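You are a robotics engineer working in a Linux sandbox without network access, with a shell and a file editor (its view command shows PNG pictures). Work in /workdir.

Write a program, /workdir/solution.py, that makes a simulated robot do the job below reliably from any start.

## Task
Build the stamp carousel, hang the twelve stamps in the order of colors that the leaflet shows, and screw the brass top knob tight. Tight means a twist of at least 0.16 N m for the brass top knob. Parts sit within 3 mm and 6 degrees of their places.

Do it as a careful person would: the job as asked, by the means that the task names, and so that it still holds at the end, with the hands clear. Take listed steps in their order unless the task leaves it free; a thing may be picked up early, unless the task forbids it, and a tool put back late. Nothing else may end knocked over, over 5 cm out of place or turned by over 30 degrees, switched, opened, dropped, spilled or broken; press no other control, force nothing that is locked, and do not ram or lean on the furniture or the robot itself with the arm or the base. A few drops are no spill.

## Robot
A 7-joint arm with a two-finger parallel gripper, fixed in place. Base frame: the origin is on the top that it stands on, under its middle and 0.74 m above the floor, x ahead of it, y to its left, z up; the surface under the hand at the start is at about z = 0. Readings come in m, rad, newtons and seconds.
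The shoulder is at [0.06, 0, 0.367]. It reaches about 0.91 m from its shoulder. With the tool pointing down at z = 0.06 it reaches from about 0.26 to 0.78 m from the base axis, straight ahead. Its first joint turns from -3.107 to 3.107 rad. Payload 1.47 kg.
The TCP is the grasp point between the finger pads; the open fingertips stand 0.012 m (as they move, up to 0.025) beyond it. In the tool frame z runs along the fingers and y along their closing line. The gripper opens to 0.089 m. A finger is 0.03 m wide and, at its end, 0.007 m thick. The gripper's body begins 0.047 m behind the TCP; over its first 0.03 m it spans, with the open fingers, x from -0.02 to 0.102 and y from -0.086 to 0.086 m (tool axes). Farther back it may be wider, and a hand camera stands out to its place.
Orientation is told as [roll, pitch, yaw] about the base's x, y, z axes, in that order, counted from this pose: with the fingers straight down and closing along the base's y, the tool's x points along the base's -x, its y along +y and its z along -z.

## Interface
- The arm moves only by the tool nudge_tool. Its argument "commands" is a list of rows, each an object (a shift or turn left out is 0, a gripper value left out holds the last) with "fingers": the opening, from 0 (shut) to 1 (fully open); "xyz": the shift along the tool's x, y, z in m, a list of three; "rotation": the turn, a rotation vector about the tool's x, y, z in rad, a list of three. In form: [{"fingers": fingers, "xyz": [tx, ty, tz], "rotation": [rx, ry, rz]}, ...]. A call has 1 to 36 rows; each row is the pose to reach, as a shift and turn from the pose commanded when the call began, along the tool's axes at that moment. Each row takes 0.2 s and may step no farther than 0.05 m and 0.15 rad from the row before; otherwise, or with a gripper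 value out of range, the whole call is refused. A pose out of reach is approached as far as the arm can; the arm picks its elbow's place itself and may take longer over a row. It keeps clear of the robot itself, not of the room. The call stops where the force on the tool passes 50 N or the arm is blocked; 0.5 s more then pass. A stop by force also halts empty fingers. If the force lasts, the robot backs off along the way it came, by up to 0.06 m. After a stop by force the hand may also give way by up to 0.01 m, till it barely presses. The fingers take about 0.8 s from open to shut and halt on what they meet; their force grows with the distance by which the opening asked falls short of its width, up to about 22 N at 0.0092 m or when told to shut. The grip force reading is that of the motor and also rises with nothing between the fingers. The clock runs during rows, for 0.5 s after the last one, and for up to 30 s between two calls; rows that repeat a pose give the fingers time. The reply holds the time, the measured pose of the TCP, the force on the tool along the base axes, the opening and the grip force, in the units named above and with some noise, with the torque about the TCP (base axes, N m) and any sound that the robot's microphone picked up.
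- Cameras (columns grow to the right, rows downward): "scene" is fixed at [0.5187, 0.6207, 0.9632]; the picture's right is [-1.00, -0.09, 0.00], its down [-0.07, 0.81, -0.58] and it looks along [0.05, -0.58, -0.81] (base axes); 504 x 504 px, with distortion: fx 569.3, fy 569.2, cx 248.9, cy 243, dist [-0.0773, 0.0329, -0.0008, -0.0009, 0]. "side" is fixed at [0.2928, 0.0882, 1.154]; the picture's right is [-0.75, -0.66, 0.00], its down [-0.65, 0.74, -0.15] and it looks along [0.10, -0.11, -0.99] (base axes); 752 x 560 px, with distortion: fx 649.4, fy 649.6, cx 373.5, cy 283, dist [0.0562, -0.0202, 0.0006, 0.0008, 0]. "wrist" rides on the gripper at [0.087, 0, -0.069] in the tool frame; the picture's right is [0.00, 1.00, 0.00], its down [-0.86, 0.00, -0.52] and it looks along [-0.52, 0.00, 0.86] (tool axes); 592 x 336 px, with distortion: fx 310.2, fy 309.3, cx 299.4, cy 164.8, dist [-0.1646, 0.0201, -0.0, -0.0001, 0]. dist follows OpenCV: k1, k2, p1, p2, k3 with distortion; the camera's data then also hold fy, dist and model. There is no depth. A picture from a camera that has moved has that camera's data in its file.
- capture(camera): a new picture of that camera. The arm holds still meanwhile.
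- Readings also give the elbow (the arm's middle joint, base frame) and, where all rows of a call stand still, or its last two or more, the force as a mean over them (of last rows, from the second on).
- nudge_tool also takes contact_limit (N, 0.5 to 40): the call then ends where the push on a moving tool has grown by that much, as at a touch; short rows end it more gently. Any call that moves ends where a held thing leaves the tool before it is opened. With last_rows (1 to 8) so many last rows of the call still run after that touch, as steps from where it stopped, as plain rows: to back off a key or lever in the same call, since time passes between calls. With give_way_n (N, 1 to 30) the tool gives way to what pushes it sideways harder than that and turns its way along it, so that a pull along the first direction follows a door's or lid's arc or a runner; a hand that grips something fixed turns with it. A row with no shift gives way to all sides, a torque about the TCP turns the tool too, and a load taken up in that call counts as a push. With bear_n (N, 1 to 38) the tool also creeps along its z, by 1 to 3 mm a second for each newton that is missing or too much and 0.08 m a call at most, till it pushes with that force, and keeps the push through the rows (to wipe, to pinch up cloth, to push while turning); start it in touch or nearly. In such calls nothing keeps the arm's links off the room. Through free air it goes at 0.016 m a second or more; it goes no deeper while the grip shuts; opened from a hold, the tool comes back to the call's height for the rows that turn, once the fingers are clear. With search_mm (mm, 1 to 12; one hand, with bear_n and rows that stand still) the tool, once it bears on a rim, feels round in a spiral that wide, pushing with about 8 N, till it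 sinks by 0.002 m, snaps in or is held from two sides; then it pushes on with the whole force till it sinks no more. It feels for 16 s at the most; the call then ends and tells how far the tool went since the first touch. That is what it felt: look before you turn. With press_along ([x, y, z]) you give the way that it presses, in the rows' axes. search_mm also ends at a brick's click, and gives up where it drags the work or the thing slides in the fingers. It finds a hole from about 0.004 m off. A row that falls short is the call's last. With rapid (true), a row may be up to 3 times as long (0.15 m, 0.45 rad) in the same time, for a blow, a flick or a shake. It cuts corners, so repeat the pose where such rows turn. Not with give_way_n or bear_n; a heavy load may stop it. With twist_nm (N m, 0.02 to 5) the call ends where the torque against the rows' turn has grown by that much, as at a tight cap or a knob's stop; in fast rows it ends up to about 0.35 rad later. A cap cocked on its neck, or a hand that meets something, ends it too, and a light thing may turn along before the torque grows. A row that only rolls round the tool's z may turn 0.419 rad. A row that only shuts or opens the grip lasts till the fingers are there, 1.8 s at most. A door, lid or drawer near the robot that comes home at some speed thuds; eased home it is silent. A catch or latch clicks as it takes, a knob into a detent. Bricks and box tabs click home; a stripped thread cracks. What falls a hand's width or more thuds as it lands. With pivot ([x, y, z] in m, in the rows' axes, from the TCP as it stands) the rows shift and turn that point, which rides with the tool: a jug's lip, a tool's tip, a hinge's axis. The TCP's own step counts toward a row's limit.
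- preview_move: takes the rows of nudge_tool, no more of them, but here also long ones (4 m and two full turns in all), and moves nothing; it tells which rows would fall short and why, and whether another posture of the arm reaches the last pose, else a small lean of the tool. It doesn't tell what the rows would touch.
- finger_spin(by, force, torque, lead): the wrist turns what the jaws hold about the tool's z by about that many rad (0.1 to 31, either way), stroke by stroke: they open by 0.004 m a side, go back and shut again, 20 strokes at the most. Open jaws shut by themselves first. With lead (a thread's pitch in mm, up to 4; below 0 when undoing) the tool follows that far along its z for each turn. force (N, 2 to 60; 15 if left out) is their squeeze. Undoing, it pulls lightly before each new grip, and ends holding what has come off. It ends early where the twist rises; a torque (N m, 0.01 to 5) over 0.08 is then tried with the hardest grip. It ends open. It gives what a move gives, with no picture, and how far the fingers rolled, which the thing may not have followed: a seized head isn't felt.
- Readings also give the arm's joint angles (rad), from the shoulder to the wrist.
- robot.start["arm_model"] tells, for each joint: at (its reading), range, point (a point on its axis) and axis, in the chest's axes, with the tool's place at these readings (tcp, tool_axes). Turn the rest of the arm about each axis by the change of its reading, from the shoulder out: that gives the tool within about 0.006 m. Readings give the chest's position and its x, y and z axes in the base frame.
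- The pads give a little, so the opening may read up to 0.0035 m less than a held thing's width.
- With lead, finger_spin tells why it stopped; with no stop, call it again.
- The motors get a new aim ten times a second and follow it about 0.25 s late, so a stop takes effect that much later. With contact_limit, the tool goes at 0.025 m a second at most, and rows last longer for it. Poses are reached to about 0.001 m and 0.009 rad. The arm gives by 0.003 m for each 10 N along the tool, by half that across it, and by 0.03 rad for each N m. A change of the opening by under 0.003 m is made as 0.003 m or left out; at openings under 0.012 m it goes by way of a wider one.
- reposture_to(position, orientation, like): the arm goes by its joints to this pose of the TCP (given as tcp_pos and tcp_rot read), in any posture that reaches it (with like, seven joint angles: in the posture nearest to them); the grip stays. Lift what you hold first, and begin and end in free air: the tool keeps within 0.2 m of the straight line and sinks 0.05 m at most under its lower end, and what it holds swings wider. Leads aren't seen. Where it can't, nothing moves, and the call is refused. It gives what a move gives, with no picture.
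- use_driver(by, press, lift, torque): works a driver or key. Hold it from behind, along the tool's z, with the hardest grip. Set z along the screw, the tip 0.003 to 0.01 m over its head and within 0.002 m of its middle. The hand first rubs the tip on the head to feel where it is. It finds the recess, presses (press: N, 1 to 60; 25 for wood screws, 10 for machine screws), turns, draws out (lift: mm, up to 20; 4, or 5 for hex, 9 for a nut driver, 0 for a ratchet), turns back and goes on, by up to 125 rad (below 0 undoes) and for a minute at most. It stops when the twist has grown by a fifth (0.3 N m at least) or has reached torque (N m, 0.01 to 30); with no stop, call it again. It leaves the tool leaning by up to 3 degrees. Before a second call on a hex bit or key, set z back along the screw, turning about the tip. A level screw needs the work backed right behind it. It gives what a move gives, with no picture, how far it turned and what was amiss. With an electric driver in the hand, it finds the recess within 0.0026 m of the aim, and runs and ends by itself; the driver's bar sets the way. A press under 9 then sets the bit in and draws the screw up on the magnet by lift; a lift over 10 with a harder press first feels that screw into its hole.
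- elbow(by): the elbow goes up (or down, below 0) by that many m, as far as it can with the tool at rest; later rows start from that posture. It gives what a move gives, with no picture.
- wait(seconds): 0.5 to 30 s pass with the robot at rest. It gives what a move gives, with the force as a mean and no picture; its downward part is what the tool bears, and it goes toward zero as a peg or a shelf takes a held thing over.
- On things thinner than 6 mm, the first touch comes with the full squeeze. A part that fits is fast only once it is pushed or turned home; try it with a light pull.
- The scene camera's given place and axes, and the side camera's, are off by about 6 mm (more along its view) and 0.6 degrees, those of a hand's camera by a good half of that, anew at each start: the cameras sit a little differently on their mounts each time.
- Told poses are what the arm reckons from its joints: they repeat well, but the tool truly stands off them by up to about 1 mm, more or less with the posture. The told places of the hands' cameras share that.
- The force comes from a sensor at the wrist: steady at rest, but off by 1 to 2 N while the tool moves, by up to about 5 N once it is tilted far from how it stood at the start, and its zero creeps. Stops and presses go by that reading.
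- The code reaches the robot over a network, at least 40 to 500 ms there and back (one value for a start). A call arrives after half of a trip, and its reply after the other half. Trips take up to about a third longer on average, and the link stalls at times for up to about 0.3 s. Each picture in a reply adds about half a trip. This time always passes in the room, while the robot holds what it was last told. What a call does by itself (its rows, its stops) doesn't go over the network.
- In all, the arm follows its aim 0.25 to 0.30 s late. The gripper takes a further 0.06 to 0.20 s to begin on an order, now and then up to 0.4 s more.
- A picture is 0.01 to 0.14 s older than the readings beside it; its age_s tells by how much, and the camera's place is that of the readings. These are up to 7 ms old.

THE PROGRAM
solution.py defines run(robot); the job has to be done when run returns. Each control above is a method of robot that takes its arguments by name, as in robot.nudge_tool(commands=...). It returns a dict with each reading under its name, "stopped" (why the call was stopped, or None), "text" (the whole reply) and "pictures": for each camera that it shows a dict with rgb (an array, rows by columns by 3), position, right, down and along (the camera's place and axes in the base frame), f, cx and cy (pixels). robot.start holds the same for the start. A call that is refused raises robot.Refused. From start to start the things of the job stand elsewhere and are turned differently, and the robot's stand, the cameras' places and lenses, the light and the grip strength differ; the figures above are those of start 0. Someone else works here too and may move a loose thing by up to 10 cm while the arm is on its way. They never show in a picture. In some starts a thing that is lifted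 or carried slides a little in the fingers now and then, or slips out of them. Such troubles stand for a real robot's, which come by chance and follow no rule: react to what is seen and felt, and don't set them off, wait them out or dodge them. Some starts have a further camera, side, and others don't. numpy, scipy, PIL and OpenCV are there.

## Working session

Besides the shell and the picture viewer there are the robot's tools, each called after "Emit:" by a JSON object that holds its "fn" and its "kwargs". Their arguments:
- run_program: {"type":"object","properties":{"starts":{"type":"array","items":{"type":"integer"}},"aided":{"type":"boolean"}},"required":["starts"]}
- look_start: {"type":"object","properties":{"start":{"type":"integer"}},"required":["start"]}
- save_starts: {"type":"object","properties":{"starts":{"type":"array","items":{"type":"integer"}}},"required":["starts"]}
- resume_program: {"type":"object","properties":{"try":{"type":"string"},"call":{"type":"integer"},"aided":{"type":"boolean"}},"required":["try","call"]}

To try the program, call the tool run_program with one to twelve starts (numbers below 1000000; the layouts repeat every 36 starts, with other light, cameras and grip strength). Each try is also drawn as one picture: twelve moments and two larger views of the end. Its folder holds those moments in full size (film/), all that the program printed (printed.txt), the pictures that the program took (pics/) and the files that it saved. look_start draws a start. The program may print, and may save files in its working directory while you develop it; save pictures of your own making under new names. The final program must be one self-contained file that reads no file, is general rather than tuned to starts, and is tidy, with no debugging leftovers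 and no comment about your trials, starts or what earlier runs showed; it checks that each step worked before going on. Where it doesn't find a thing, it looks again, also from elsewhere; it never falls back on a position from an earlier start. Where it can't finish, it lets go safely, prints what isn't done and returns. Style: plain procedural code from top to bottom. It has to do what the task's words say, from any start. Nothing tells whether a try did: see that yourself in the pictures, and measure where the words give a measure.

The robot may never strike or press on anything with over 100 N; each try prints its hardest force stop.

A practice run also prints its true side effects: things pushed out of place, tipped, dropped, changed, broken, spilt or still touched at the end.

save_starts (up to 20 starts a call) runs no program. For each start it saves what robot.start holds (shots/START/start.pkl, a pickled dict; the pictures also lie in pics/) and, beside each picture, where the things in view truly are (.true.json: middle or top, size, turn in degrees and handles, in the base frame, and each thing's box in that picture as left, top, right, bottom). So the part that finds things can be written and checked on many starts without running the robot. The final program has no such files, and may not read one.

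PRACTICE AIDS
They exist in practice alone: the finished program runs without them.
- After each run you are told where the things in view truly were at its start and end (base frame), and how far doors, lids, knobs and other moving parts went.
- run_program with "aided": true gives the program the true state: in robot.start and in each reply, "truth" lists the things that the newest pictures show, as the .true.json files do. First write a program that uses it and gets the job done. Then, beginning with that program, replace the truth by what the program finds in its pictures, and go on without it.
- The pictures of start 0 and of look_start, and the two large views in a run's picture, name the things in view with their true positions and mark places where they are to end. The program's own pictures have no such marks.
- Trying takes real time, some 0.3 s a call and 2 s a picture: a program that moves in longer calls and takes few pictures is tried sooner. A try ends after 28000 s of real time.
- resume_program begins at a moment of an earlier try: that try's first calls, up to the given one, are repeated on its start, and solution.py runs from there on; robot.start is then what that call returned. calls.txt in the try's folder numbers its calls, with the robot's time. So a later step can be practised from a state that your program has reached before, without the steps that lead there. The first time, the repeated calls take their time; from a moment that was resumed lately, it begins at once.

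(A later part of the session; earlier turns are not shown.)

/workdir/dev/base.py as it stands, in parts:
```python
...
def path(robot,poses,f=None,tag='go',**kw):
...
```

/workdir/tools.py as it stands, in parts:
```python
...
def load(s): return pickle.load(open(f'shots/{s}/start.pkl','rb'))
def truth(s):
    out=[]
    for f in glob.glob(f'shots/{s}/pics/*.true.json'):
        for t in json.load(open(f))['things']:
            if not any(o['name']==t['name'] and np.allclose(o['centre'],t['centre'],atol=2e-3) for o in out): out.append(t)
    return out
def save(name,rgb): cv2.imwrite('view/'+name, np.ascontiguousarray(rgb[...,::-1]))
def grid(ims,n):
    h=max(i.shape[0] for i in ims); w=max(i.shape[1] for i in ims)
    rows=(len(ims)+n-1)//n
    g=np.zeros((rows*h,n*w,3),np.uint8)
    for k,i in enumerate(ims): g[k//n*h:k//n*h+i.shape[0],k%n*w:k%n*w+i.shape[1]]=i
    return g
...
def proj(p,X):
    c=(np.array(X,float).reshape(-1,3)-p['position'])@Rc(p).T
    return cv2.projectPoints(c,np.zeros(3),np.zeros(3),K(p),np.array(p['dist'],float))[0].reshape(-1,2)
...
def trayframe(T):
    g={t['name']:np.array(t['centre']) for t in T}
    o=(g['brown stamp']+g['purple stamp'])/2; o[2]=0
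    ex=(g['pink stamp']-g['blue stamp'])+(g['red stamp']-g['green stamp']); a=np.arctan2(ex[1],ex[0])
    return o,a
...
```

View /workdir/view/a.png

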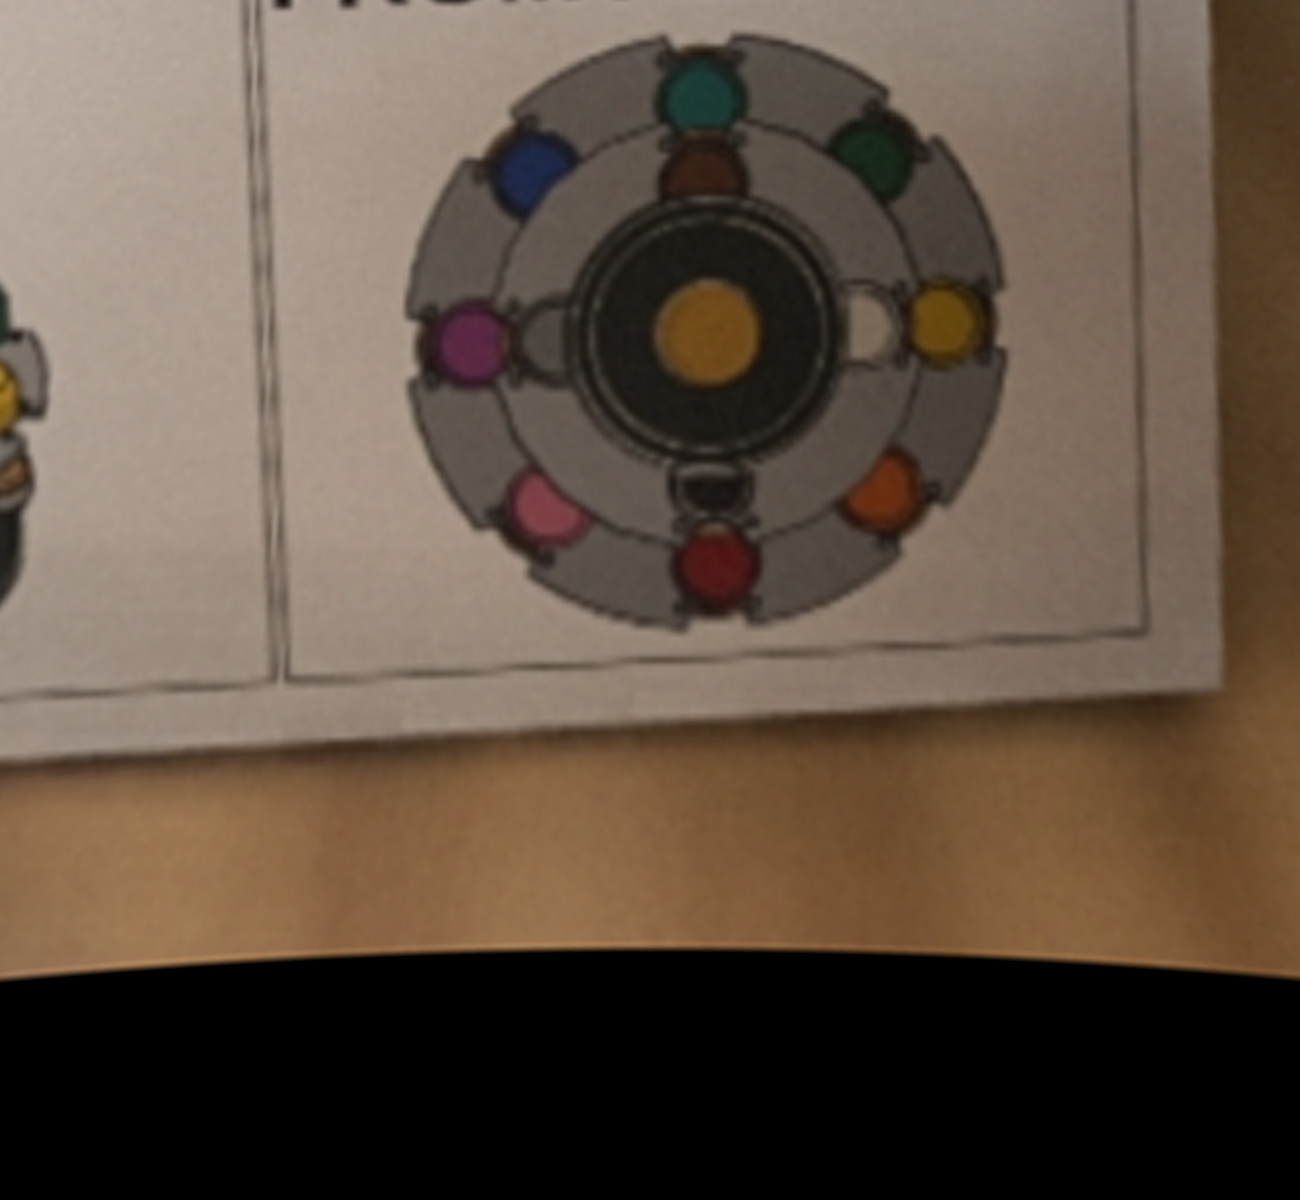

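```bash
cd /workdir && python -c "
from tools import *
np.set_printoptions(precision=3,suppress=True,linewidth=200)
for s in range(36):
    d=load(s);T=truth(s);g={t['name']:np.array(t['centre']) for t in T}
    try: o,a=trayframe(T)
    except Exception as e: o=None
    P=np.array(d['tcp_pos']); 
    az=lambda X:np.degrees(np.arctan2(X[1],X[0]-.06))
    rr=lambda X:np.hypot(X[1],X[0]-.06)
    print(s,P,np.array(d['tcp_rot']),'az %.0f r %.2f'%(az(P),rr(P)),*['%s %.0f %.2f'%(n[:6],az(g[n]),rr(g[n])) for n in ['carousel stand','large stamp rack','pink stamp','teal stamp'] if n in g], 'yaw %.0f'%np.degrees(a) if o is not None else '', list(d['pictures']))
save('a.png',grid([cv2.resize(load(s)['pictures']['wrist']['rgb'],None,fx=.66,fy=.66,interpolation=cv2.INTER_AREA) for s in list(range(38))+[72,73]],5))
"
```

```text
0 [0.326 0.212 0.249] [0. 0. 0.] az 39 r 0.34 carous -0 0.38 large  14 0.72 pink s -57 0.37 teal s -62 0.25 yaw -136 ['scene', 'wrist', 'side']
1 [ 0.333 -0.219  0.248] [0. 0. 0.] az -39 r 0.35 carous -42 0.52 large  -27 0.80 pink s -89 0.42 teal s -89 0.30 yaw -180 ['scene', 'wrist', 'side']
2 [ 0.023 -0.5    0.249] [0. 0. 0.] az -94 r 0.50 carous -53 0.42 large  -33 0.73 pink s -102 0.43 teal s -107 0.31 yaw 180 ['scene', 'wrist', 'side']
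3 [ 0.249 -0.269  0.33 ] [0. 0. 0.] az -55 r 0.33 carous 3 0.44 large  20 0.75 pink s -49 0.38 teal s -51 0.26 yaw -135 ['scene', 'wrist', 'side']
4 [ 0.356 -0.326  0.288] [0.    0.    0.002] az -48 r 0.44 carous -47 0.50 large  -28 0.77 pink s -89 0.42 teal s -89 0.30 yaw 180 ['scene', 'wrist', 'side']
5 [0.389 0.251 0.354] [0. 0. 0.] az 37 r 0.41 carous 4 0.35 large  22 0.67 pink s -58 0.34 teal s -65 0.22 yaw -135 ['scene', 'wrist', 'side']
6 [ 0.352 -0.207  0.322] [ 0.002  0.    -0.003] az -35 r 0.36 carous 12 0.42 large  23 0.79 pink s -41 0.33 teal s -38 0.21 yaw -135 ['scene', 'wrist', 'side']
7 [0.446 0.272 0.25 ] [ 0.     0.002 -0.002] az 35 r 0.47 carous -5 0.42 large  17 0.68 pink s -56 0.39 teal s -61 0.27 yaw -135 ['scene', 'wrist', 'side']
8 [0.435 0.31  0.331] [0. 0. 0.] az 40 r 0.49 carous 4 0.34 large  22 0.66 pink s -58 0.34 teal s -65 0.22 yaw -135 ['scene', 'wrist', 'side']
9 [0.467 0.258 0.254] [0. 0. 0.] az 32 r 0.48 carous 4 0.39 large  23 0.69 pink s -58 0.34 teal s -65 0.22 yaw -135 ['scene', 'wrist', 'side']
10 [0.476 0.241 0.297] [0. 0. 0.] az 30 r 0.48 carous 4 0.41 large  22 0.69 pink s -49 0.33 teal s -52 0.21 yaw -135 ['scene', 'wrist', 'side']
11 [0.474 0.245 0.317] [0. 0. 0.] az 31 r 0.48 carous 51 0.41 large  65 0.72 pink s -5 0.36 teal s -8 0.24 yaw -90 ['scene', 'wrist', 'side']
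12 [0.053 0.376 0.252] [ 0.     0.    -0.001] az 91 r 0.38 carous 59 0.49 large  68 0.79 pink s 10 0.37 teal s 16 0.25 yaw -90 ['scene', 'wrist', 'side']
13 [0.428 0.32  0.33 ] [0. 0. 0.] az 41 r 0.49 carous 7 0.49 large  19 0.81 pink s -41 0.38 teal s -39 0.26 yaw -135 ['scene', 'wrist', 'side']
14 [0.457 0.075 0.275] [ 0.002  0.002 -0.002] az 11 r 0.40 carous 10 0.39 large  21 0.71 pink s -49 0.33 teal s -52 0.21 yaw -135 ['scene', 'wrist', 'side']
15 [0.488 0.216 0.255] [0. 0. 0.] az 27 r 0.48 carous 4 0.44 large  18 0.73 pink s -49 0.38 teal s -51 0.26 yaw -135 ['scene', 'wrist', 'side']
16 [ 0.297 -0.218  0.313] [0. 0. 0.] az -43 r 0.32 carous 5 0.48 large  22 0.80 pink s -41 0.38 teal s -39 0.26 yaw -135 ['scene', 'wrist', 'side']
17 [ 0.453 -0.001  0.314] [0.004 0.    0.002] az -0 r 0.39 carous 8 0.49 large  20 0.82 pink s -41 0.38 teal s -39 0.26 yaw -135 ['scene', 'wrist', 'side']
18 [0.391 0.016 0.352] [0. 0. 0.] az 3 r 0.33 carous 59 0.50 large  67 0.80 pink s 10 0.37 teal s 16 0.25 yaw -90 ['scene', 'wrist', 'side']
19 [ 0.256 -0.279  0.318] [0. 0. 0.] az -55 r 0.34 carous -44 0.50 large  -28 0.82 pink s -89 0.42 teal s -89 0.30 yaw 180 ['scene', 'wrist', 'side']
20 [ 0.375 -0.264  0.301] [0. 0. 0.] az -40 r 0.41 carous 7 0.43 large  24 0.73 pink s -49 0.33 teal s -52 0.21 yaw -135 ['scene', 'wrist']
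21 [ 0.241 -0.29   0.255] [-0.002  0.     0.   ] az -58 r 0.34 carous 2 0.42 large  22 0.76 pink s -49 0.38 teal s -51 0.26 yaw -135 ['scene', 'wrist', 'side']
22 [ 0.056 -0.423  0.339] [0. 0. 0.] az -91 r 0.42 carous -44 0.49 large  -26 0.79 pink s -89 0.42 teal s -89 0.30 yaw 180 ['scene', 'wrist', 'side']
23 [ 0.445 -0.126  0.302] [0.    0.002 0.003] az -18 r 0.41 carous 15 0.46 large  23 0.78 pink s -41 0.33 teal s -38 0.21 yaw -135 ['scene', 'wrist', 'side']
24 [ 0.425 -0.104  0.309] [ 0.    -0.002 -0.002] az -16 r 0.38 carous 6 0.35 large  20 0.67 pink s -58 0.34 teal s -65 0.22 yaw -135 ['scene', 'wrist', 'side']
25 [ 0.46  -0.053  0.303] [-0.003  0.     0.004] az -8 r 0.40 carous 4 0.41 large  21 0.69 pink s -48 0.33 teal s -50 0.21 yaw -135 ['scene', 'wrist', 'side']
26 [ 0.492 -0.208  0.278] [ 0.    -0.002  0.   ] az -26 r 0.48 carous 8 0.38 large  25 0.74 pink s -49 0.33 teal s -52 0.21 yaw -135 ['scene', 'wrist', 'side']
27 [0.247 0.262 0.294] [0. 0. 0.] az 55 r 0.32 carous 13 0.49 large  25 0.82 pink s -32 0.34 teal s -25 0.22 yaw -135 ['scene', 'wrist']
28 [0.452 0.101 0.349] [ 0.     0.    -0.002] az 14 r 0.40 carous 4 0.44 large  20 0.74 pink s -49 0.38 teal s -51 0.26 yaw -135 ['scene', 'wrist', 'side']
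29 [0.448 0.144 0.348] [0. 0. 0.] az 20 r 0.41 carous 12 0.40 large  21 0.72 pink s -49 0.33 teal s -52 0.21 yaw -135 ['scene', 'wrist', 'side']
30 [ 0.282 -0.344  0.298] [0. 0. 0.] az -57 r 0.41 carous -47 0.49 large  -30 0.79 pink s -89 0.42 teal s -89 0.30 yaw 180 ['scene', 'wrist', 'side']
31 [0.46  0.049 0.302] [ 0.     0.002 -0.002] az 7 r 0.40 carous 5 0.50 large  19 0.78 pink s -41 0.38 teal s -39 0.26 yaw -135 ['scene', 'wrist', 'side']
32 [ 0.401 -0.139  0.346] [ 0.     0.002 -0.002] az -22 r 0.37 carous -6 0.40 large  20 0.69 pink s -56 0.39 teal s -61 0.27 yaw -135 ['scene', 'wrist', 'side']
33 [0.451 0.104 0.272] [0.    0.002 0.   ] az 15 r 0.40 carous 3 0.47 large  20 0.81 pink s -41 0.38 teal s -39 0.26 yaw -135 ['scene', 'wrist', 'side']
34 [0.394 0.311 0.281] [-0.002  0.     0.002] az 43 r 0.46 carous 8 0.52 large  21 0.81 pink s -34 0.39 teal s -29 0.27 yaw -135 ['scene', 'wrist', 'side']
35 [0.46  0.04  0.262] [0.    0.    0.002] az 6 r 0.40 carous 0 0.37 large  22 0.65 pink s -58 0.34 teal s -65 0.22 yaw -135 ['scene', 'wrist', 'side']
```

View /workdir/view/a.png

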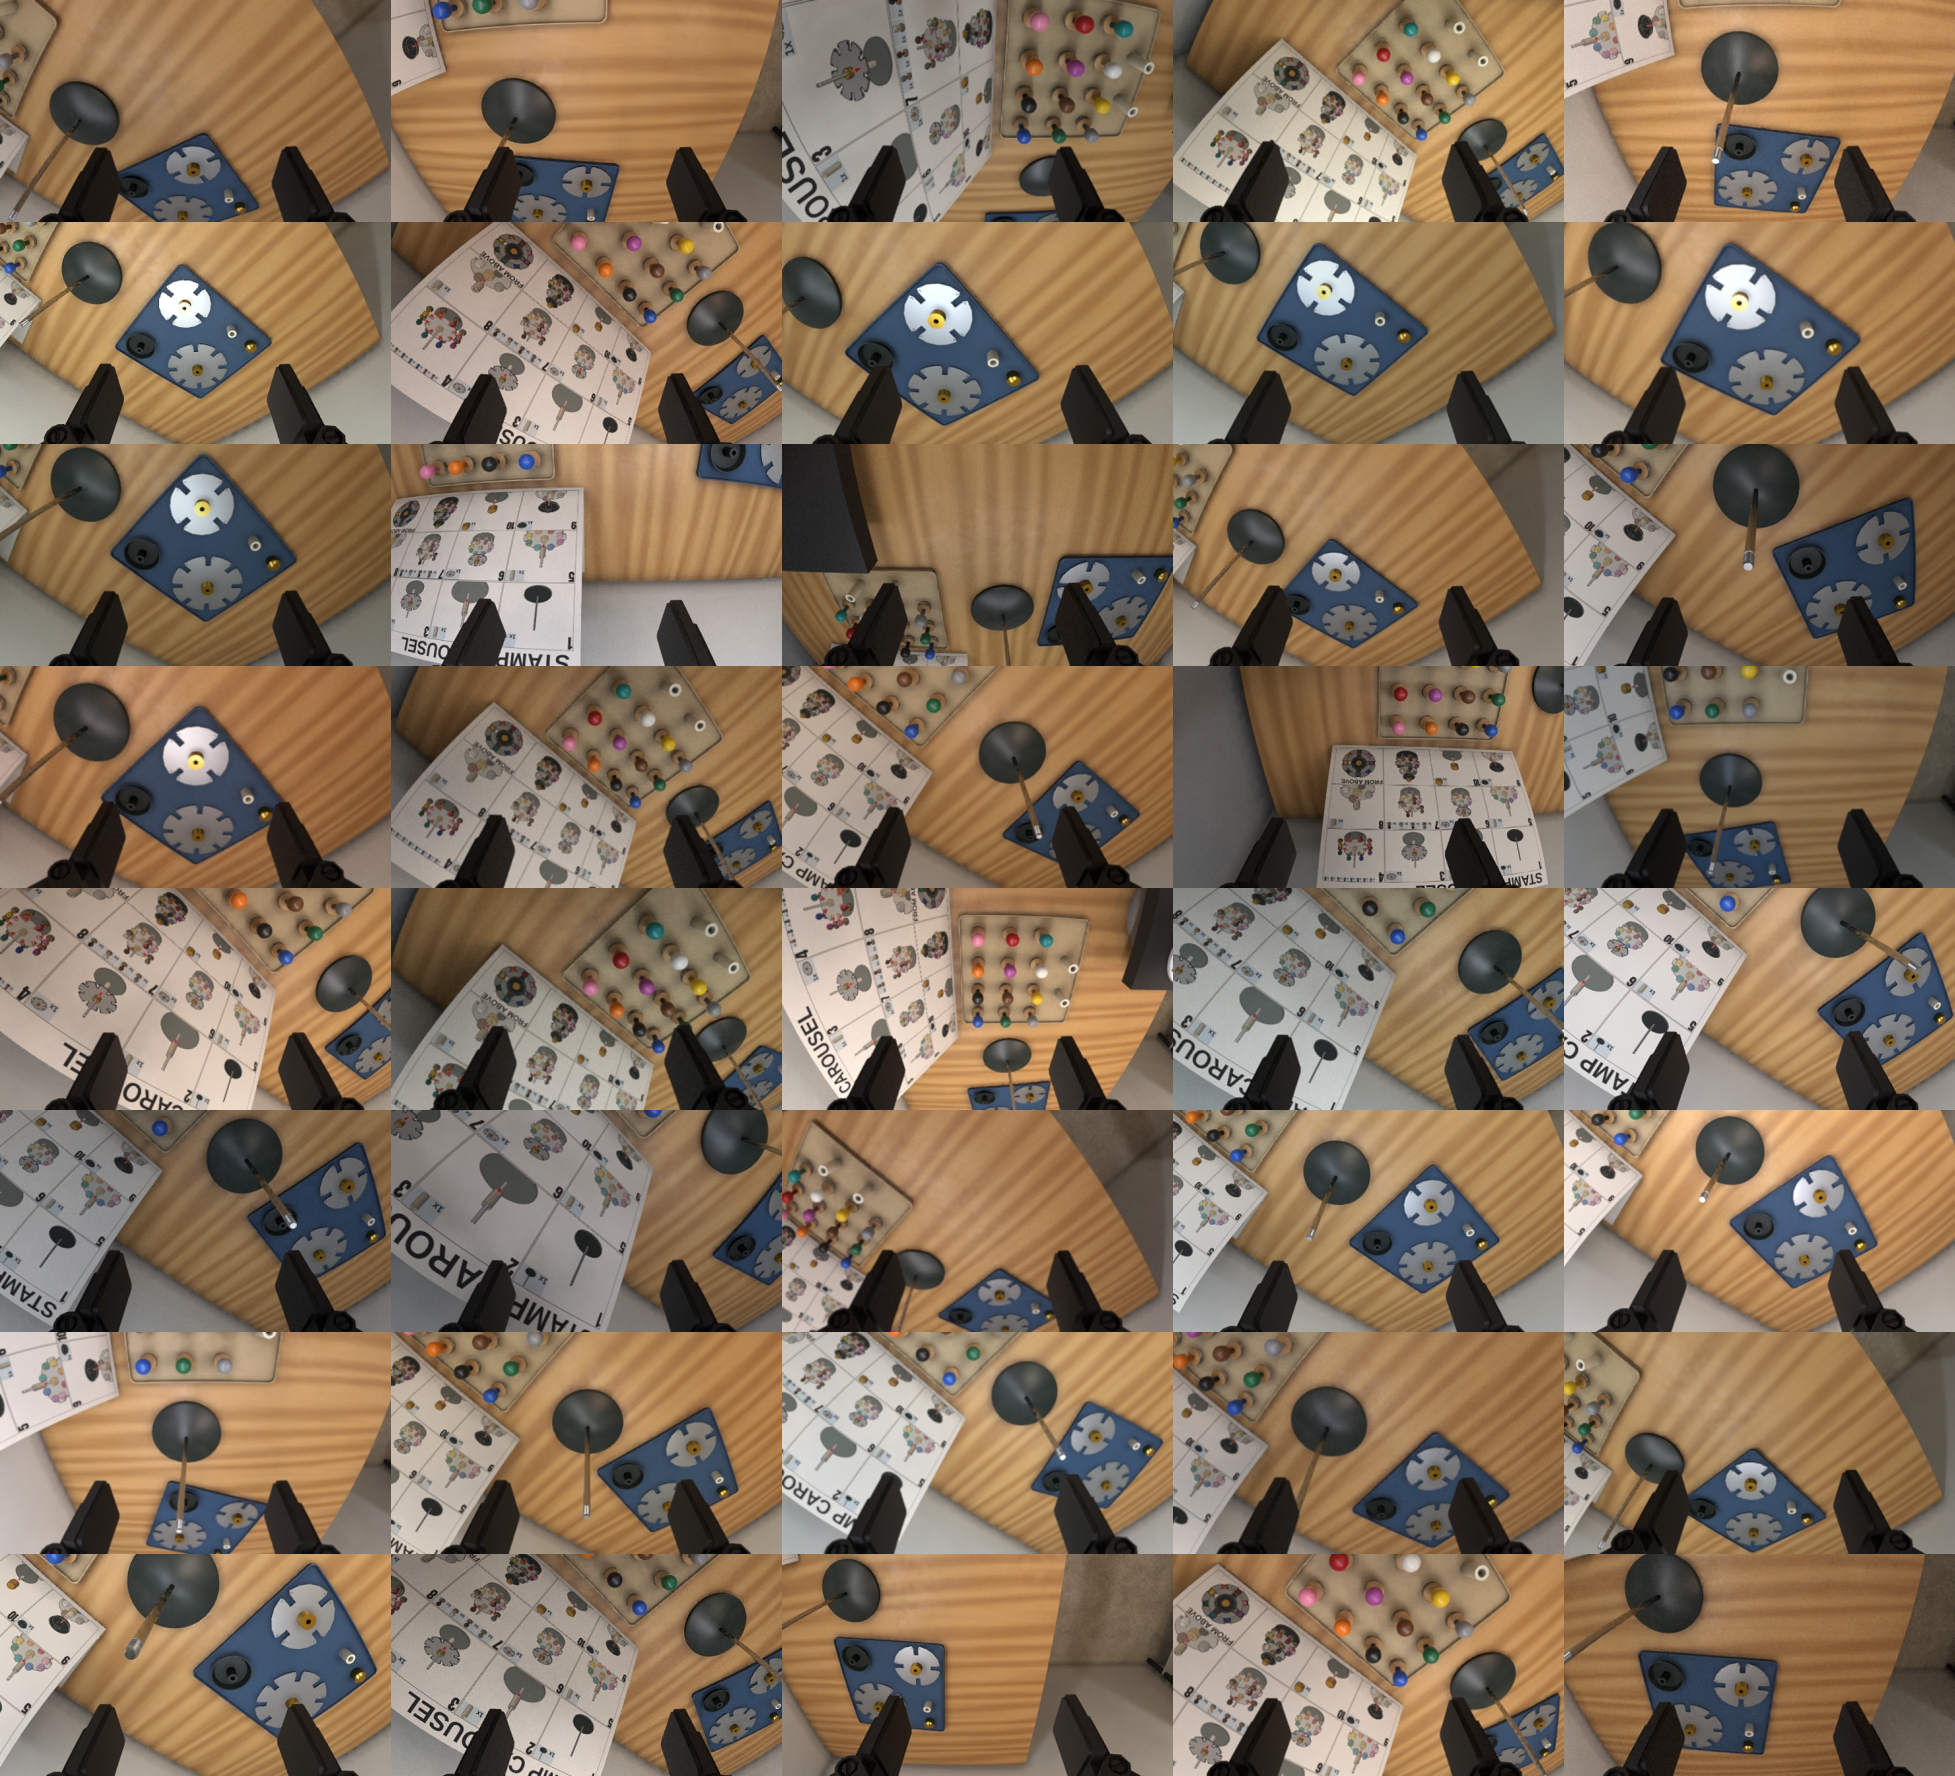

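```bash
cd /workdir && python -c "
from tools import *
ims=[]
for f in ['003_start0/tray','003_start0/dish','003_start0/short','003_start0/knob','003_start0/large','003_start0/small','004_start0/grey','004_start0/dish','004_start0/knob','004_start0/short','004_start0/base','004_start0/rodtip','006_start0/s_open','006_start0/s_rod','006_start0/s_down','006_start0/r_above','006_start0/r_rod','006_start0/r_done']:
    p=pickle.load(open('runs/'+f+'.pkl','rb')); im=p['rgb'].copy(); cv2.putText(im,f,(5,15),0,.5,(0,255,0)); ims.append(im)
save('a.png',grid(ims,3))
"
```

```text
(no output)
```

View /workdir/view/a.png

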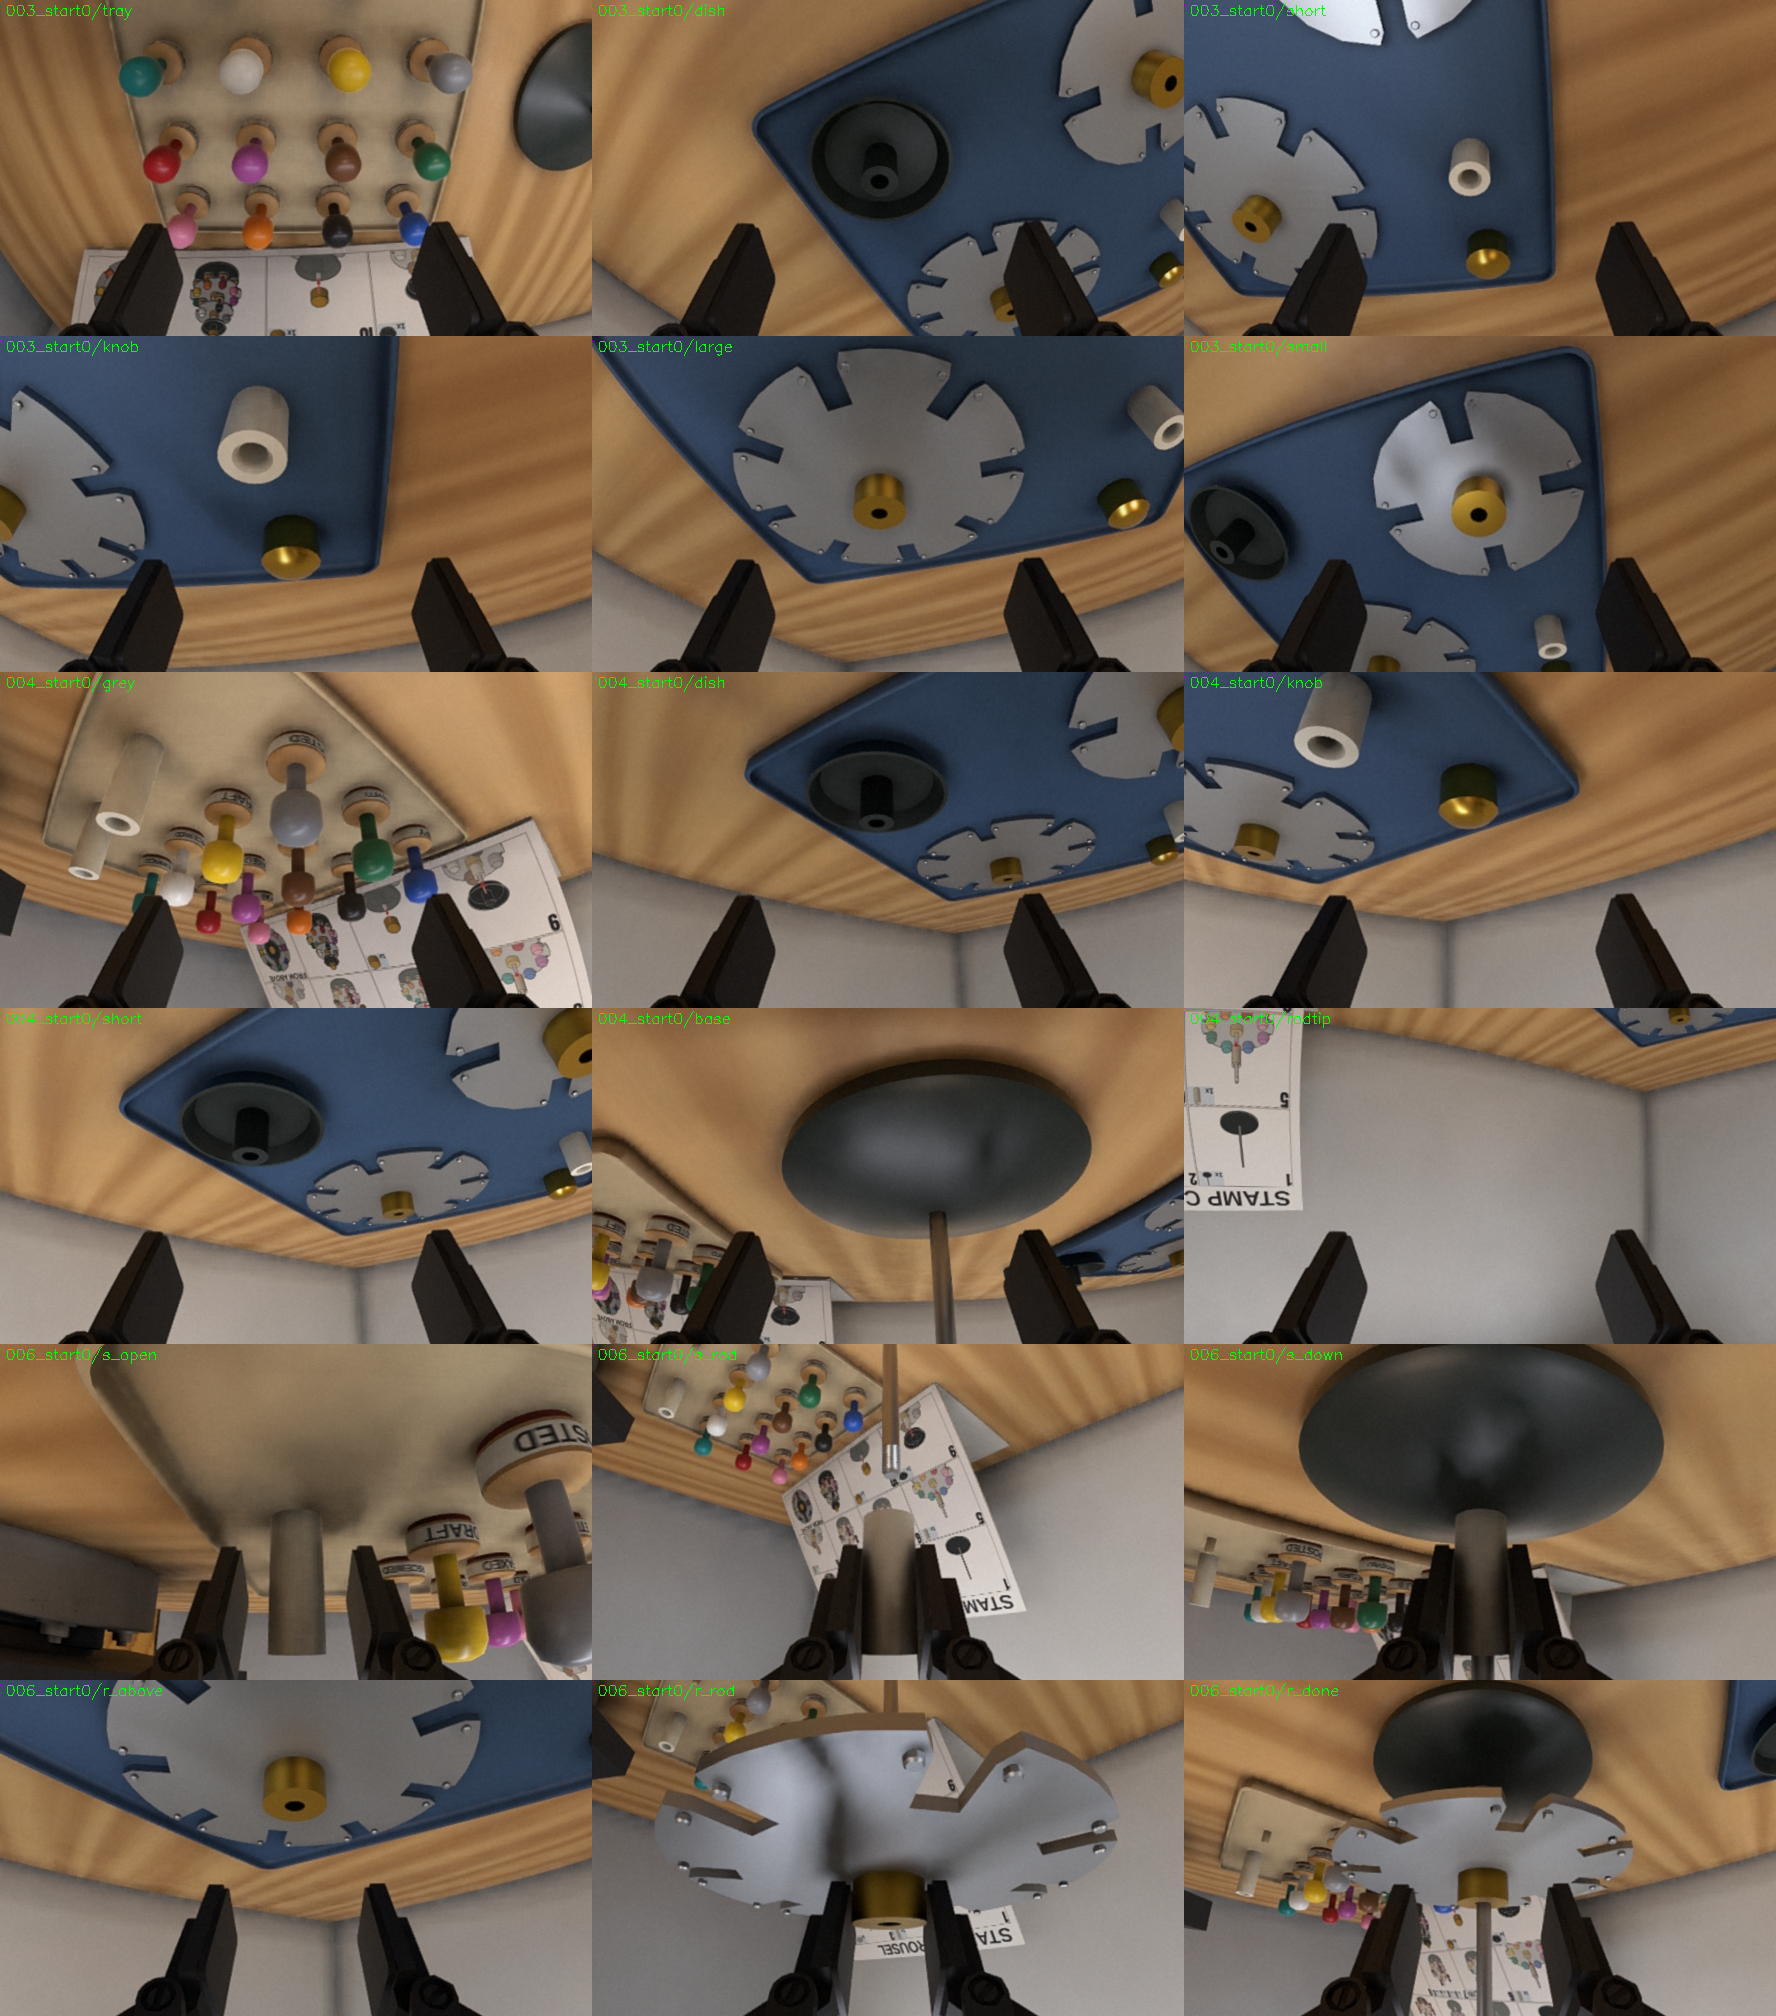

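```bash
cd /workdir && mkdir -p src && cat > src/a_head.py <<'EOF'
import cv2
import numpy as np
from scipy.optimize import linear_sum_assignment
from scipy.spatial.transform import Rotation

EOF
cat > src/b_shapes.py <<'EOF'
# ---------------------------------------------------------------- the parts

# Round parts as stacks of convex slices; a slice is a list of (radius, height) rings in mm.
STAMP_SLICES = [[(15, 0.5), (15, 12)], [(4.8, 13), (4.8, 34)],
                [(8, 35), (12, 40), (12, 49), (9, 54), (4, 56)]]
SLICES = {
    'stand': [[(70, 0), (70, 6), (5, 22)], [(4, 23), (4, 228), (3, 229)]],
    'long sleeve': [[(10, 0), (10, 50)], [(10, 50)], [(6, 50)]],
    'short sleeve': [[(10, 0), (10, 30)], [(10, 30)], [(6, 30)]],
    'large rack': [[(14, 3), (14, 20)], [(14, 20)], [(4.3, 20)]],
    'small rack': [[(14, 3), (14, 20)], [(14, 20)], [(4.3, 20)]],
    'dish': [[(30, 0), (38, 14)], [(38, 14)], [(9, 4), (9, 30)], [(9, 30)], [(4.3, 30)]],
    'knob': [[(14, 0), (14, 19), (8, 22), (1, 24)], [(14, 19)]],
    'stamp': STAMP_SLICES,
}
# Racks: number of slots, radius of the disc, of a slot's bottom and of a hung stamp.
RACKS = {'large rack': (8, 0.082, 0.058, 0.0645), 'small rack': (4, 0.060, 0.036, 0.0425)}
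DISC = 0.003
UP = np.array([0.0, 0.0, 1.0])


def turn(vector):
    return Rotation.from_rotvec(vector).as_matrix()


def heading(angle):
    return np.array([np.cos(angle), np.sin(angle), 0.0])


def wrap(angle, period=2 * np.pi):
    return (angle + period / 2) % period - period / 2


def make_thing(kind, position, yaw=0.0):
    return {'kind': kind, 'p': np.array(position, float), 'R': turn(UP * yaw)}


def yaw_of(thing):
    return np.arctan2(thing['R'][1, 0], thing['R'][0, 0])


def ring_points(rings):
    angles = np.linspace(0, 2 * np.pi, 48, endpoint=False)
    return np.vstack([np.c_[r * np.cos(angles), r * np.sin(angles), np.full(48, z)] for r, z in rings]) / 1000


def disc_outline(kind):
    """Counter-clockwise corners of a rack's slotted disc."""
    slots, radius, bottom, _ = RACKS[kind]
    mouth = np.arcsin(0.008 / radius)
    wall = [(radius - 0.005, -0.00575, 0), (bottom, -0.00575, 0), (bottom, 0.00575, 0), (radius - 0.005, 0.00575, 0)]
    rim = [radius * heading(a) for a in np.linspace(mouth, 2 * np.pi / slots - mouth, 5)]
    sector = np.array(wall + rim)
    return np.vstack([sector @ turn(UP * 2 * np.pi * k / slots).T for k in range(slots)])


MESHES = {kind: [ring_points(rings) for rings in slices] for kind, slices in SLICES.items()}
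DISCS = {kind: disc_outline(kind) for kind in RACKS}

EOF
cat > src/c_vision.py <<'EOF'
# ---------------------------------------------------------------- pictures

FOCAL = 310.0
CENTRE = np.array([380.0, 210.0])
CANVAS = (760, 420)


def nearest_rotation(matrix):
    u, _, v = np.linalg.svd(np.array(matrix, float))
    return u @ v


def told_camera(picture):
    """The place of a picture's camera and its axes (right, down, along) as columns."""
    return np.array(picture['position'], float), nearest_rotation([picture['right'], picture['down'], picture['along']]).T


def box_corners(xs, ys, zs):
    return np.array([(x, y, z) for x in xs for y in ys for z in zs])


def finger_hulls(opening):
    """Convex blocks, in the tool frame, that cover what the hand camera sees of the fingers."""
    tip = fingertip(opening)
    blocks = []
    for side in (-1, 1):
        inner = opening / 2
        pad = np.vstack([box_corners((-0.015, 0.015), side * np.array([inner, inner + 0.007]), [tip]),
                         box_corners((-0.015, 0.015), side * np.array([inner, inner + 0.014]), [tip - 0.010, tip - 0.045])])
        knuckle = box_corners((-0.015, 0.022), side * np.array([inner + 0.002, inner + 0.028]), [tip - 0.033, tip - 0.07])
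        blocks += [pad, knuckle]
    return blocks


def fingertip(opening):
    """How far the fingertips stand beyond the TCP."""
    return 0.025 - 0.013 * (opening / 0.089) ** 3


def develop(picture, tool_p, tool_R, opening, mount):
    """Turns a hand camera's picture into an undistorted view with its edge directions."""
    lens = np.array([[picture['f'], 0, picture['cx']], [0, picture.get('fy', picture['f']), picture['cy']], [0, 0, 1]])
    ideal = np.array([[FOCAL, 0, CENTRE[0]], [0, FOCAL, CENTRE[1]], [0, 0, 1]])
    map_x, map_y = cv2.initUndistortRectifyMap(lens, np.array(picture.get('dist', np.zeros(5)), float), None, ideal,
                                               CANVAS, cv2.CV_32FC1)
    rgb = np.asarray(picture['rgb'], np.float32)
    rows, columns = rgb.shape[:2]
    image = np.clip(cv2.remap(rgb, map_x, map_y, cv2.INTER_CUBIC, borderMode=cv2.BORDER_REPLICATE), 0, 255)
    inside = (map_x > 3) & (map_x < columns - 4) & (map_y > 3) & (map_y < rows - 4)
    view = {'rgb': image, 'tool_p': tool_p, 'tool_R': tool_R, 'mount': mount, 'opening': opening}
    fingers = np.zeros(inside.shape, np.uint8)
    for block in finger_hulls(opening):
        cv2.fillConvexPoly(fingers, cv2.convexHull(project(in_hand(view), block).astype(np.int32)), 1)
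    view['inside'] = inside
    view['free'] = inside & (cv2.dilate(fingers, np.ones((2 * mount['slack'] + 1,) * 2, np.uint8)) == 0)
    view['tone'] = cv2.GaussianBlur(np.sqrt(image / np.percentile(rgb, 75) + 0.03), (0, 0), 0.7).astype(np.float32)
    return view


def in_hand(view):
    """The same view with the tool frame as its world."""
    return dict(view, tool_p=np.zeros(3), tool_R=np.eye(3))


def camera_of(view):
    return view['tool_p'] + view['tool_R'] @ view['mount']['p'], view['tool_R'] @ view['mount']['R']


def project(view, points):
    place, axes = camera_of(view)
    local = (points - place) @ axes
    return CENTRE + FOCAL * local[..., :2] / np.maximum(local[..., 2:], 1e-3)


def sample(image, pixels):
    """Bilinear samples at an array of pixels (rows by columns by 2)."""
    return cv2.remap(image, pixels.astype(np.float32), None, cv2.INTER_LINEAR, borderMode=cv2.BORDER_CONSTANT)


def is_free(view, pixels, mask='free'):
    u, v = np.round(pixels[..., 0]).astype(int), np.round(pixels[..., 1]).astype(int)
    within = (u >= 0) & (u < CANVAS[0]) & (v >= 0) & (v < CANVAS[1])
    return within & view[mask][np.clip(v, 0, CANVAS[1] - 1), np.clip(u, 0, CANVAS[0] - 1)]


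# ---------------------------------------------------------------- outlines

def hull_indices(pixels):
    return cv2.convexHull(pixels.astype(np.float32), returnPoints=False).ravel()


def covered(pixels, hull, margin):
    """Which pixels lie in a convex polygon or within the margin of it."""
    if len(hull) < 3:
        return np.zeros(len(pixels), bool)
    side = np.roll(hull, -1, 0) - hull
    outward = np.c_[side[:, 1], -side[:, 0]] / (np.linalg.norm(side, axis=1)[:, None] + 1e-9)
    return (pixels @ outward.T - (hull * outward).sum(1)).max(1) < margin


def along_polygon(view, corners, spacing):
    """Evenly spread points on a closed polygon, with the side that each lies on and its normal in the picture."""
    pixels = project(view, corners)
    side = np.roll(pixels, -1, 0) - pixels
    length = np.linalg.norm(side, axis=1) + 1e-9
    ends = np.cumsum(length)
    count = int(np.clip(ends[-1] / spacing, 10, 400 / spacing))
    marks = (np.arange(count) + 0.5) * ends[-1] / count
    index = np.searchsorted(ends, marks)
    share = 1 - (ends[index] - marks) / length[index]
    points = corners[index] + share[:, None] * (np.roll(corners, -1, 0) - corners)[index]
    return points, index, np.c_[side[index, 1], -side[index, 0]] / length[index, None]


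def silhouettes(view, thing):
    """The convex outlines of a thing's slices in a view."""
    meshes = list(MESHES[thing['kind']])
    if thing['kind'] in RACKS:
        meshes.append(np.vstack([DISCS[thing['kind']], DISCS[thing['kind']] + DISC * UP]))
    pixels = [project(view, thing['p'] + mesh @ thing['R'].T) for mesh in meshes]
    return [p[hull_indices(p)] for p in pixels]


def outline(view, thing, others=(), spacing=2.0):
    """Points of a thing that make edges in a view, and the edges' normals in the picture."""
    place = camera_of(view)[0]
    eye = (place - thing['p']) @ thing['R']
    meshes = MESHES[thing['kind']]
    pieces, hulls = [], []
    for mesh in meshes:
        corners = thing['p'] + mesh @ thing['R'].T
        pixels = project(view, corners)
        order = hull_indices(pixels)
        hulls.append(pixels[order])
        flat = np.ptp(mesh[:, 2]) == 0
        if len(order) < 3 or (flat and eye[2] < mesh[0, 2] + 0.008):
            pieces.append((np.zeros((0, 3)), np.zeros((0, 2))))
        else:
            pieces.append(along_polygon(view, corners[order], spacing)[::2])
    gaps = [max(mesh[:, 2].min() - eye[2], eye[2] - mesh[:, 2].max()) for mesh in meshes]
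    if thing['kind'] in RACKS:
        disc = DISCS[thing['kind']] + DISC * UP
        points, index, normals = along_polygon(view, thing['p'] + disc @ thing['R'].T, spacing / 2)
        wall = np.cross(np.roll(disc, -1, 0) - disc, UP)
        facing = (wall * (eye - disc)).sum(1) / np.linalg.norm(wall, axis=1) / abs(eye[2])
        clean = facing[index] < 0.12
        pieces.append((points[clean], normals[clean]))
        gaps.append(np.inf)
    kept = []
    for k, (points, normals) in enumerate(pieces):
        pixels = project(view, points)
        keep = np.ones(len(points), bool)
        for j, hull in enumerate(hulls):
            if gaps[j] < gaps[k] and np.ptp(meshes[j][:, 2]) > 0:
                keep &= ~covered(pixels, hull, 1.5)
        kept.append((points[keep], normals[keep]))
    points, normals = np.vstack([k[0] for k in kept]), np.vstack([k[1] for k in kept])
    pixels = project(view, points)
    keep = np.ones(len(points), bool)
    for other in others:
        if other is not thing and in_front(view, other, thing):
            for hull in silhouettes(view, other):
                keep &= ~covered(pixels, hull, 2.0)
    return points[keep], normals[keep]


def in_front(view, first, second):
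    """Whether the first thing may hide some of the second."""
    place, axes = camera_of(view)
    if (first['p'] - place) @ axes[:, 2] < 0.02:
        return False
    if first['p'][2] > second['p'][2] + 0.015:
        return True
    if second['p'][2] > first['p'][2] + 0.015 and first['kind'] != 'stand':
        return False
    return np.linalg.norm((first['p'] - place)[:2]) < np.linalg.norm((second['p'] - place)[:2])


# ---------------------------------------------------------------- fitting outlines to edges

def edge_offsets(view, pixels, normals, reach):
    """For each pixel, how far along its normal the best edge lies, and how clear that edge is (0 to 1)."""
    steps = np.arange(-reach - 1, reach + 1.01, 0.5)
    tangents = np.c_[-normals[:, 1], normals[:, 0]]
    lines = pixels[:, None] + steps[None, :, None] * normals[:, None]
    profile = sum(sample(view['tone'], lines + shift * tangents[:, None]) for shift in (-1, 0, 1)) / 3
    across = (sample(view['tone'], lines + tangents[:, None]) - sample(view['tone'], lines - tangents[:, None]))[:, 1:-1] / 2
    slope = np.linalg.norm(profile[:, 2:] - profile[:, :-2], axis=2)
    left, middle, right = slope[:, :-2], slope[:, 1:-1], slope[:, 2:]
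    aligned = middle > 1.5 * np.linalg.norm(across, axis=2)[:, 1:-1]
    clearness = middle ** 2 / (middle ** 2 + 0.025 ** 2) * ((middle >= left) & (middle > right) & aligned)
    best = np.argmax(clearness * middle ** 0.25 * np.exp(-0.5 * (steps[2:-2] / reach) ** 2), 1)
    pick = np.arange(len(pixels)), best
    bend = np.minimum(left[pick] - 2 * middle[pick] + right[pick], -1e-6)
    return steps[2:-2][best] + np.clip(0.25 * (left[pick] - right[pick]) / bend, -0.5, 0.5), clearness[pick]


def edge_terms(view, thing, others, reach):
    """Edge offsets of a thing in a view, their weights, and their slopes by the thing's and the camera's pose."""
    points, normals = outline(view, thing, others)
    pixels = project(view, points)
    seen = is_free(view, pixels)
    points, normals, pixels = points[seen], normals[seen], pixels[seen]
    if len(points) < 8:
        return np.zeros(0), np.zeros(0), np.zeros((0, 6)), np.zeros((0, 6))
    offsets, clearness = edge_offsets(view, pixels, normals, reach)
    place, axes = camera_of(view)
    local = (points - place) @ axes
    slope = FOCAL * np.c_[normals, -(normals * local[:, :2]).sum(1) / local[:, 2]] / local[:, 2:]
    world = slope @ axes.T
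    return offsets, clearness, np.c_[world, np.cross(points - thing['p'], world)], -np.c_[slope, np.cross(local, slope)]


def fit(views, things, freedom, others=(), mount_freedom=None, reaches=(4, 3, 2, 2, 1.5, 1.5)):
    """Moves things, and the camera on its mount if asked, till their outlines lie on the edges in the views.

    freedom gives the leeway of a thing along and about x, y and z. Each thing gets a 'match': the share
    of its outline that lies on edges."""
    leeway = np.r_[np.tile(freedom, len(things)), np.zeros(6) if mount_freedom is None else mount_freedom]
    moved = np.zeros(len(leeway))
    for reach in reaches:
        normal, right = np.eye(len(leeway)), -moved
        for k, thing in enumerate(things):
            columns = np.r_[6 * k:6 * k + 6, len(leeway) - 6:len(leeway)]
            hits = total = 0
            for view in views:
                offsets, clearness, by_thing, by_camera = edge_terms(view, thing, others, reach)
                slopes = np.c_[by_thing, by_camera] * leeway[columns]
                weighted = slopes.T * clearness / (1 + (offsets / (0.4 * reach)) ** 2)
                normal[np.ix_(columns, columns)] += weighted @ slopes
                right[columns] += weighted @ offsets
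                hits += (clearness * (np.abs(offsets) < 1.1)).sum()
                total += len(offsets)
            thing['match'] = hits / max(total, 25)
        step = np.linalg.solve(normal, right)
        moved += step
        step = (step * leeway).reshape(-1, 6)
        for thing, change in zip(things, step):
            thing['p'] = thing['p'] + change[:3]
            thing['R'] = turn(change[3:]) @ thing['R']
        mount = views[0]['mount']
        mount['p'] = mount['p'] + mount['R'] @ step[-1, :3]
        mount['R'] = mount['R'] @ turn(step[-1, 3:])

EOF
cat > dev/v.py <<'EOF'
import sys,pickle,glob; sys.path.insert(0,'/workdir')
import tools as TL
for f in sorted(glob.glob('/workdir/src/[a-d]_*.py')): exec(compile(open(f).read(),f,'exec'))
np.set_printoptions(precision=4,suppress=True,linewidth=200)
R0=np.diag([-1.,1,-1])
def mount_of(s):
    d=TL.load(s); o,A=told_camera(d['pictures']['wrist']); R=Rotation.from_euler('xyz',d['tcp_rot']).as_matrix()@R0
    return dict(p=R.T@(o-d['tcp_pos']),R=R.T@A,slack=10)
def view_of(pic,told,mount,w=None):
    if isinstance(pic,str): pic=pickle.load(open(pic,'rb'))
    o,A=told_camera(pic); R=A@told['R'].T; P=o-R@told['p']
    v=develop(pic,P,R,pic.get('w',0.0888) if w is None else w,mount); v['pic']=pic; return v
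def overlay(view,things,k=3,others=(),box=None,gain=1.0):
    im=cv2.resize(np.clip(view['rgb']*gain,0,255).astype(np.uint8),None,fx=k,fy=k,interpolation=cv2.INTER_CUBIC)
    e=cv2.morphologyEx(cv2.resize(view['free'].astype(np.uint8),None,fx=k,fy=k,interpolation=cv2.INTER_NEAREST),cv2.MORPH_GRADIENT,np.ones((2,2),np.uint8))>0
    im[e]=(0,255,255)
    allp=[]
    for t in things:
        pts,n=outline(view,t,others); px=project(view,pts); ok=is_free(view,px); px=px[ok]; allp.append(px)
        for u in px: cv2.circle(im,tuple(np.round((u+.5)*k-.5).astype(int)),0 if k<3 else 1,(0,255,0),-1)
    if box=='auto':
        a=np.vstack(allp); 
        if len(a)==0: return im[:10,:10]
        lo=np.maximum(a.min(0)-12,0); hi=a.max(0)+12; box=(*lo.astype(int),*hi.astype(int))
    if box is not None: im=im[box[1]*k:box[3]*k,box[0]*k:box[2]*k]
    return im
XY=np.array([.02,.02,0,0,0,0]); XYA=np.array([.02,.02,0,0,0,.2]); MF=np.array([.003,.003,.004,.006,.006,.006])
EOF
cat > dev/t1.py <<'EOF'
exec(open('/workdir/dev/v.py').read())
told=mount_of(0); mount=dict(told); print(told)
names=['003_start0/'+n for n in 'tray tray_high dish short knob large small mat stand all p9'.split()]+['004_start0/'+n for n in 'grey dish knob short'.split()]+['006_start0/'+n for n in 's_above r_above'.split()]
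V={n:view_of('runs/'+n+'.pkl',told,mount) for n in names}
T=TL.truth(0); things=[]
for t in T:
    c=t['centre']
    if 'rack' in t['name']: things.append(make_thing(t['name'].replace(' stamp',''),[c[0],c[1],.004],np.radians(t['turn_deg'] if 'turn_deg' in t else 0))); print(t)
    elif 'stamp' in t['name']: things.append(make_thing('stamp',[c[0],c[1],.004]))
    elif 'sleeve' in t['name']: things.append(make_thing('long sleeve',[c[0],c[1],.004]))
TL.save('a.png',TL.grid([overlay(V[n],things,1,things) for n in names[:12]],3))
EOF
python dev/t1.py
```

```text
{'p': array([ 0.0872, -0.001 , -0.0695]), 'R': array([[ 0.0021, -0.8558, -0.5173],
       [ 1.    ,  0.0021,  0.0006],
       [ 0.0006, -0.5173,  0.8558]]), 'slack': 10}
{'name': 'large stamp rack', 'centre': [0.756, 0.172, 0.014], 'size': [0.159, 0.159, 0.02], 'yaw': -149.0, 'tilt': 0, 'foot_top_z': [0.004, 0.024], 'box': [231, 294, 322, 345]}
{'name': 'small stamp rack', 'centre': [0.571, 0.204, 0.014], 'size': [0.115, 0.115, 0.02], 'yaw': -149.0, 'tilt': 0, 'foot_top_z': [0.004, 0.024], 'box': [253, 219, 335, 278]}
```

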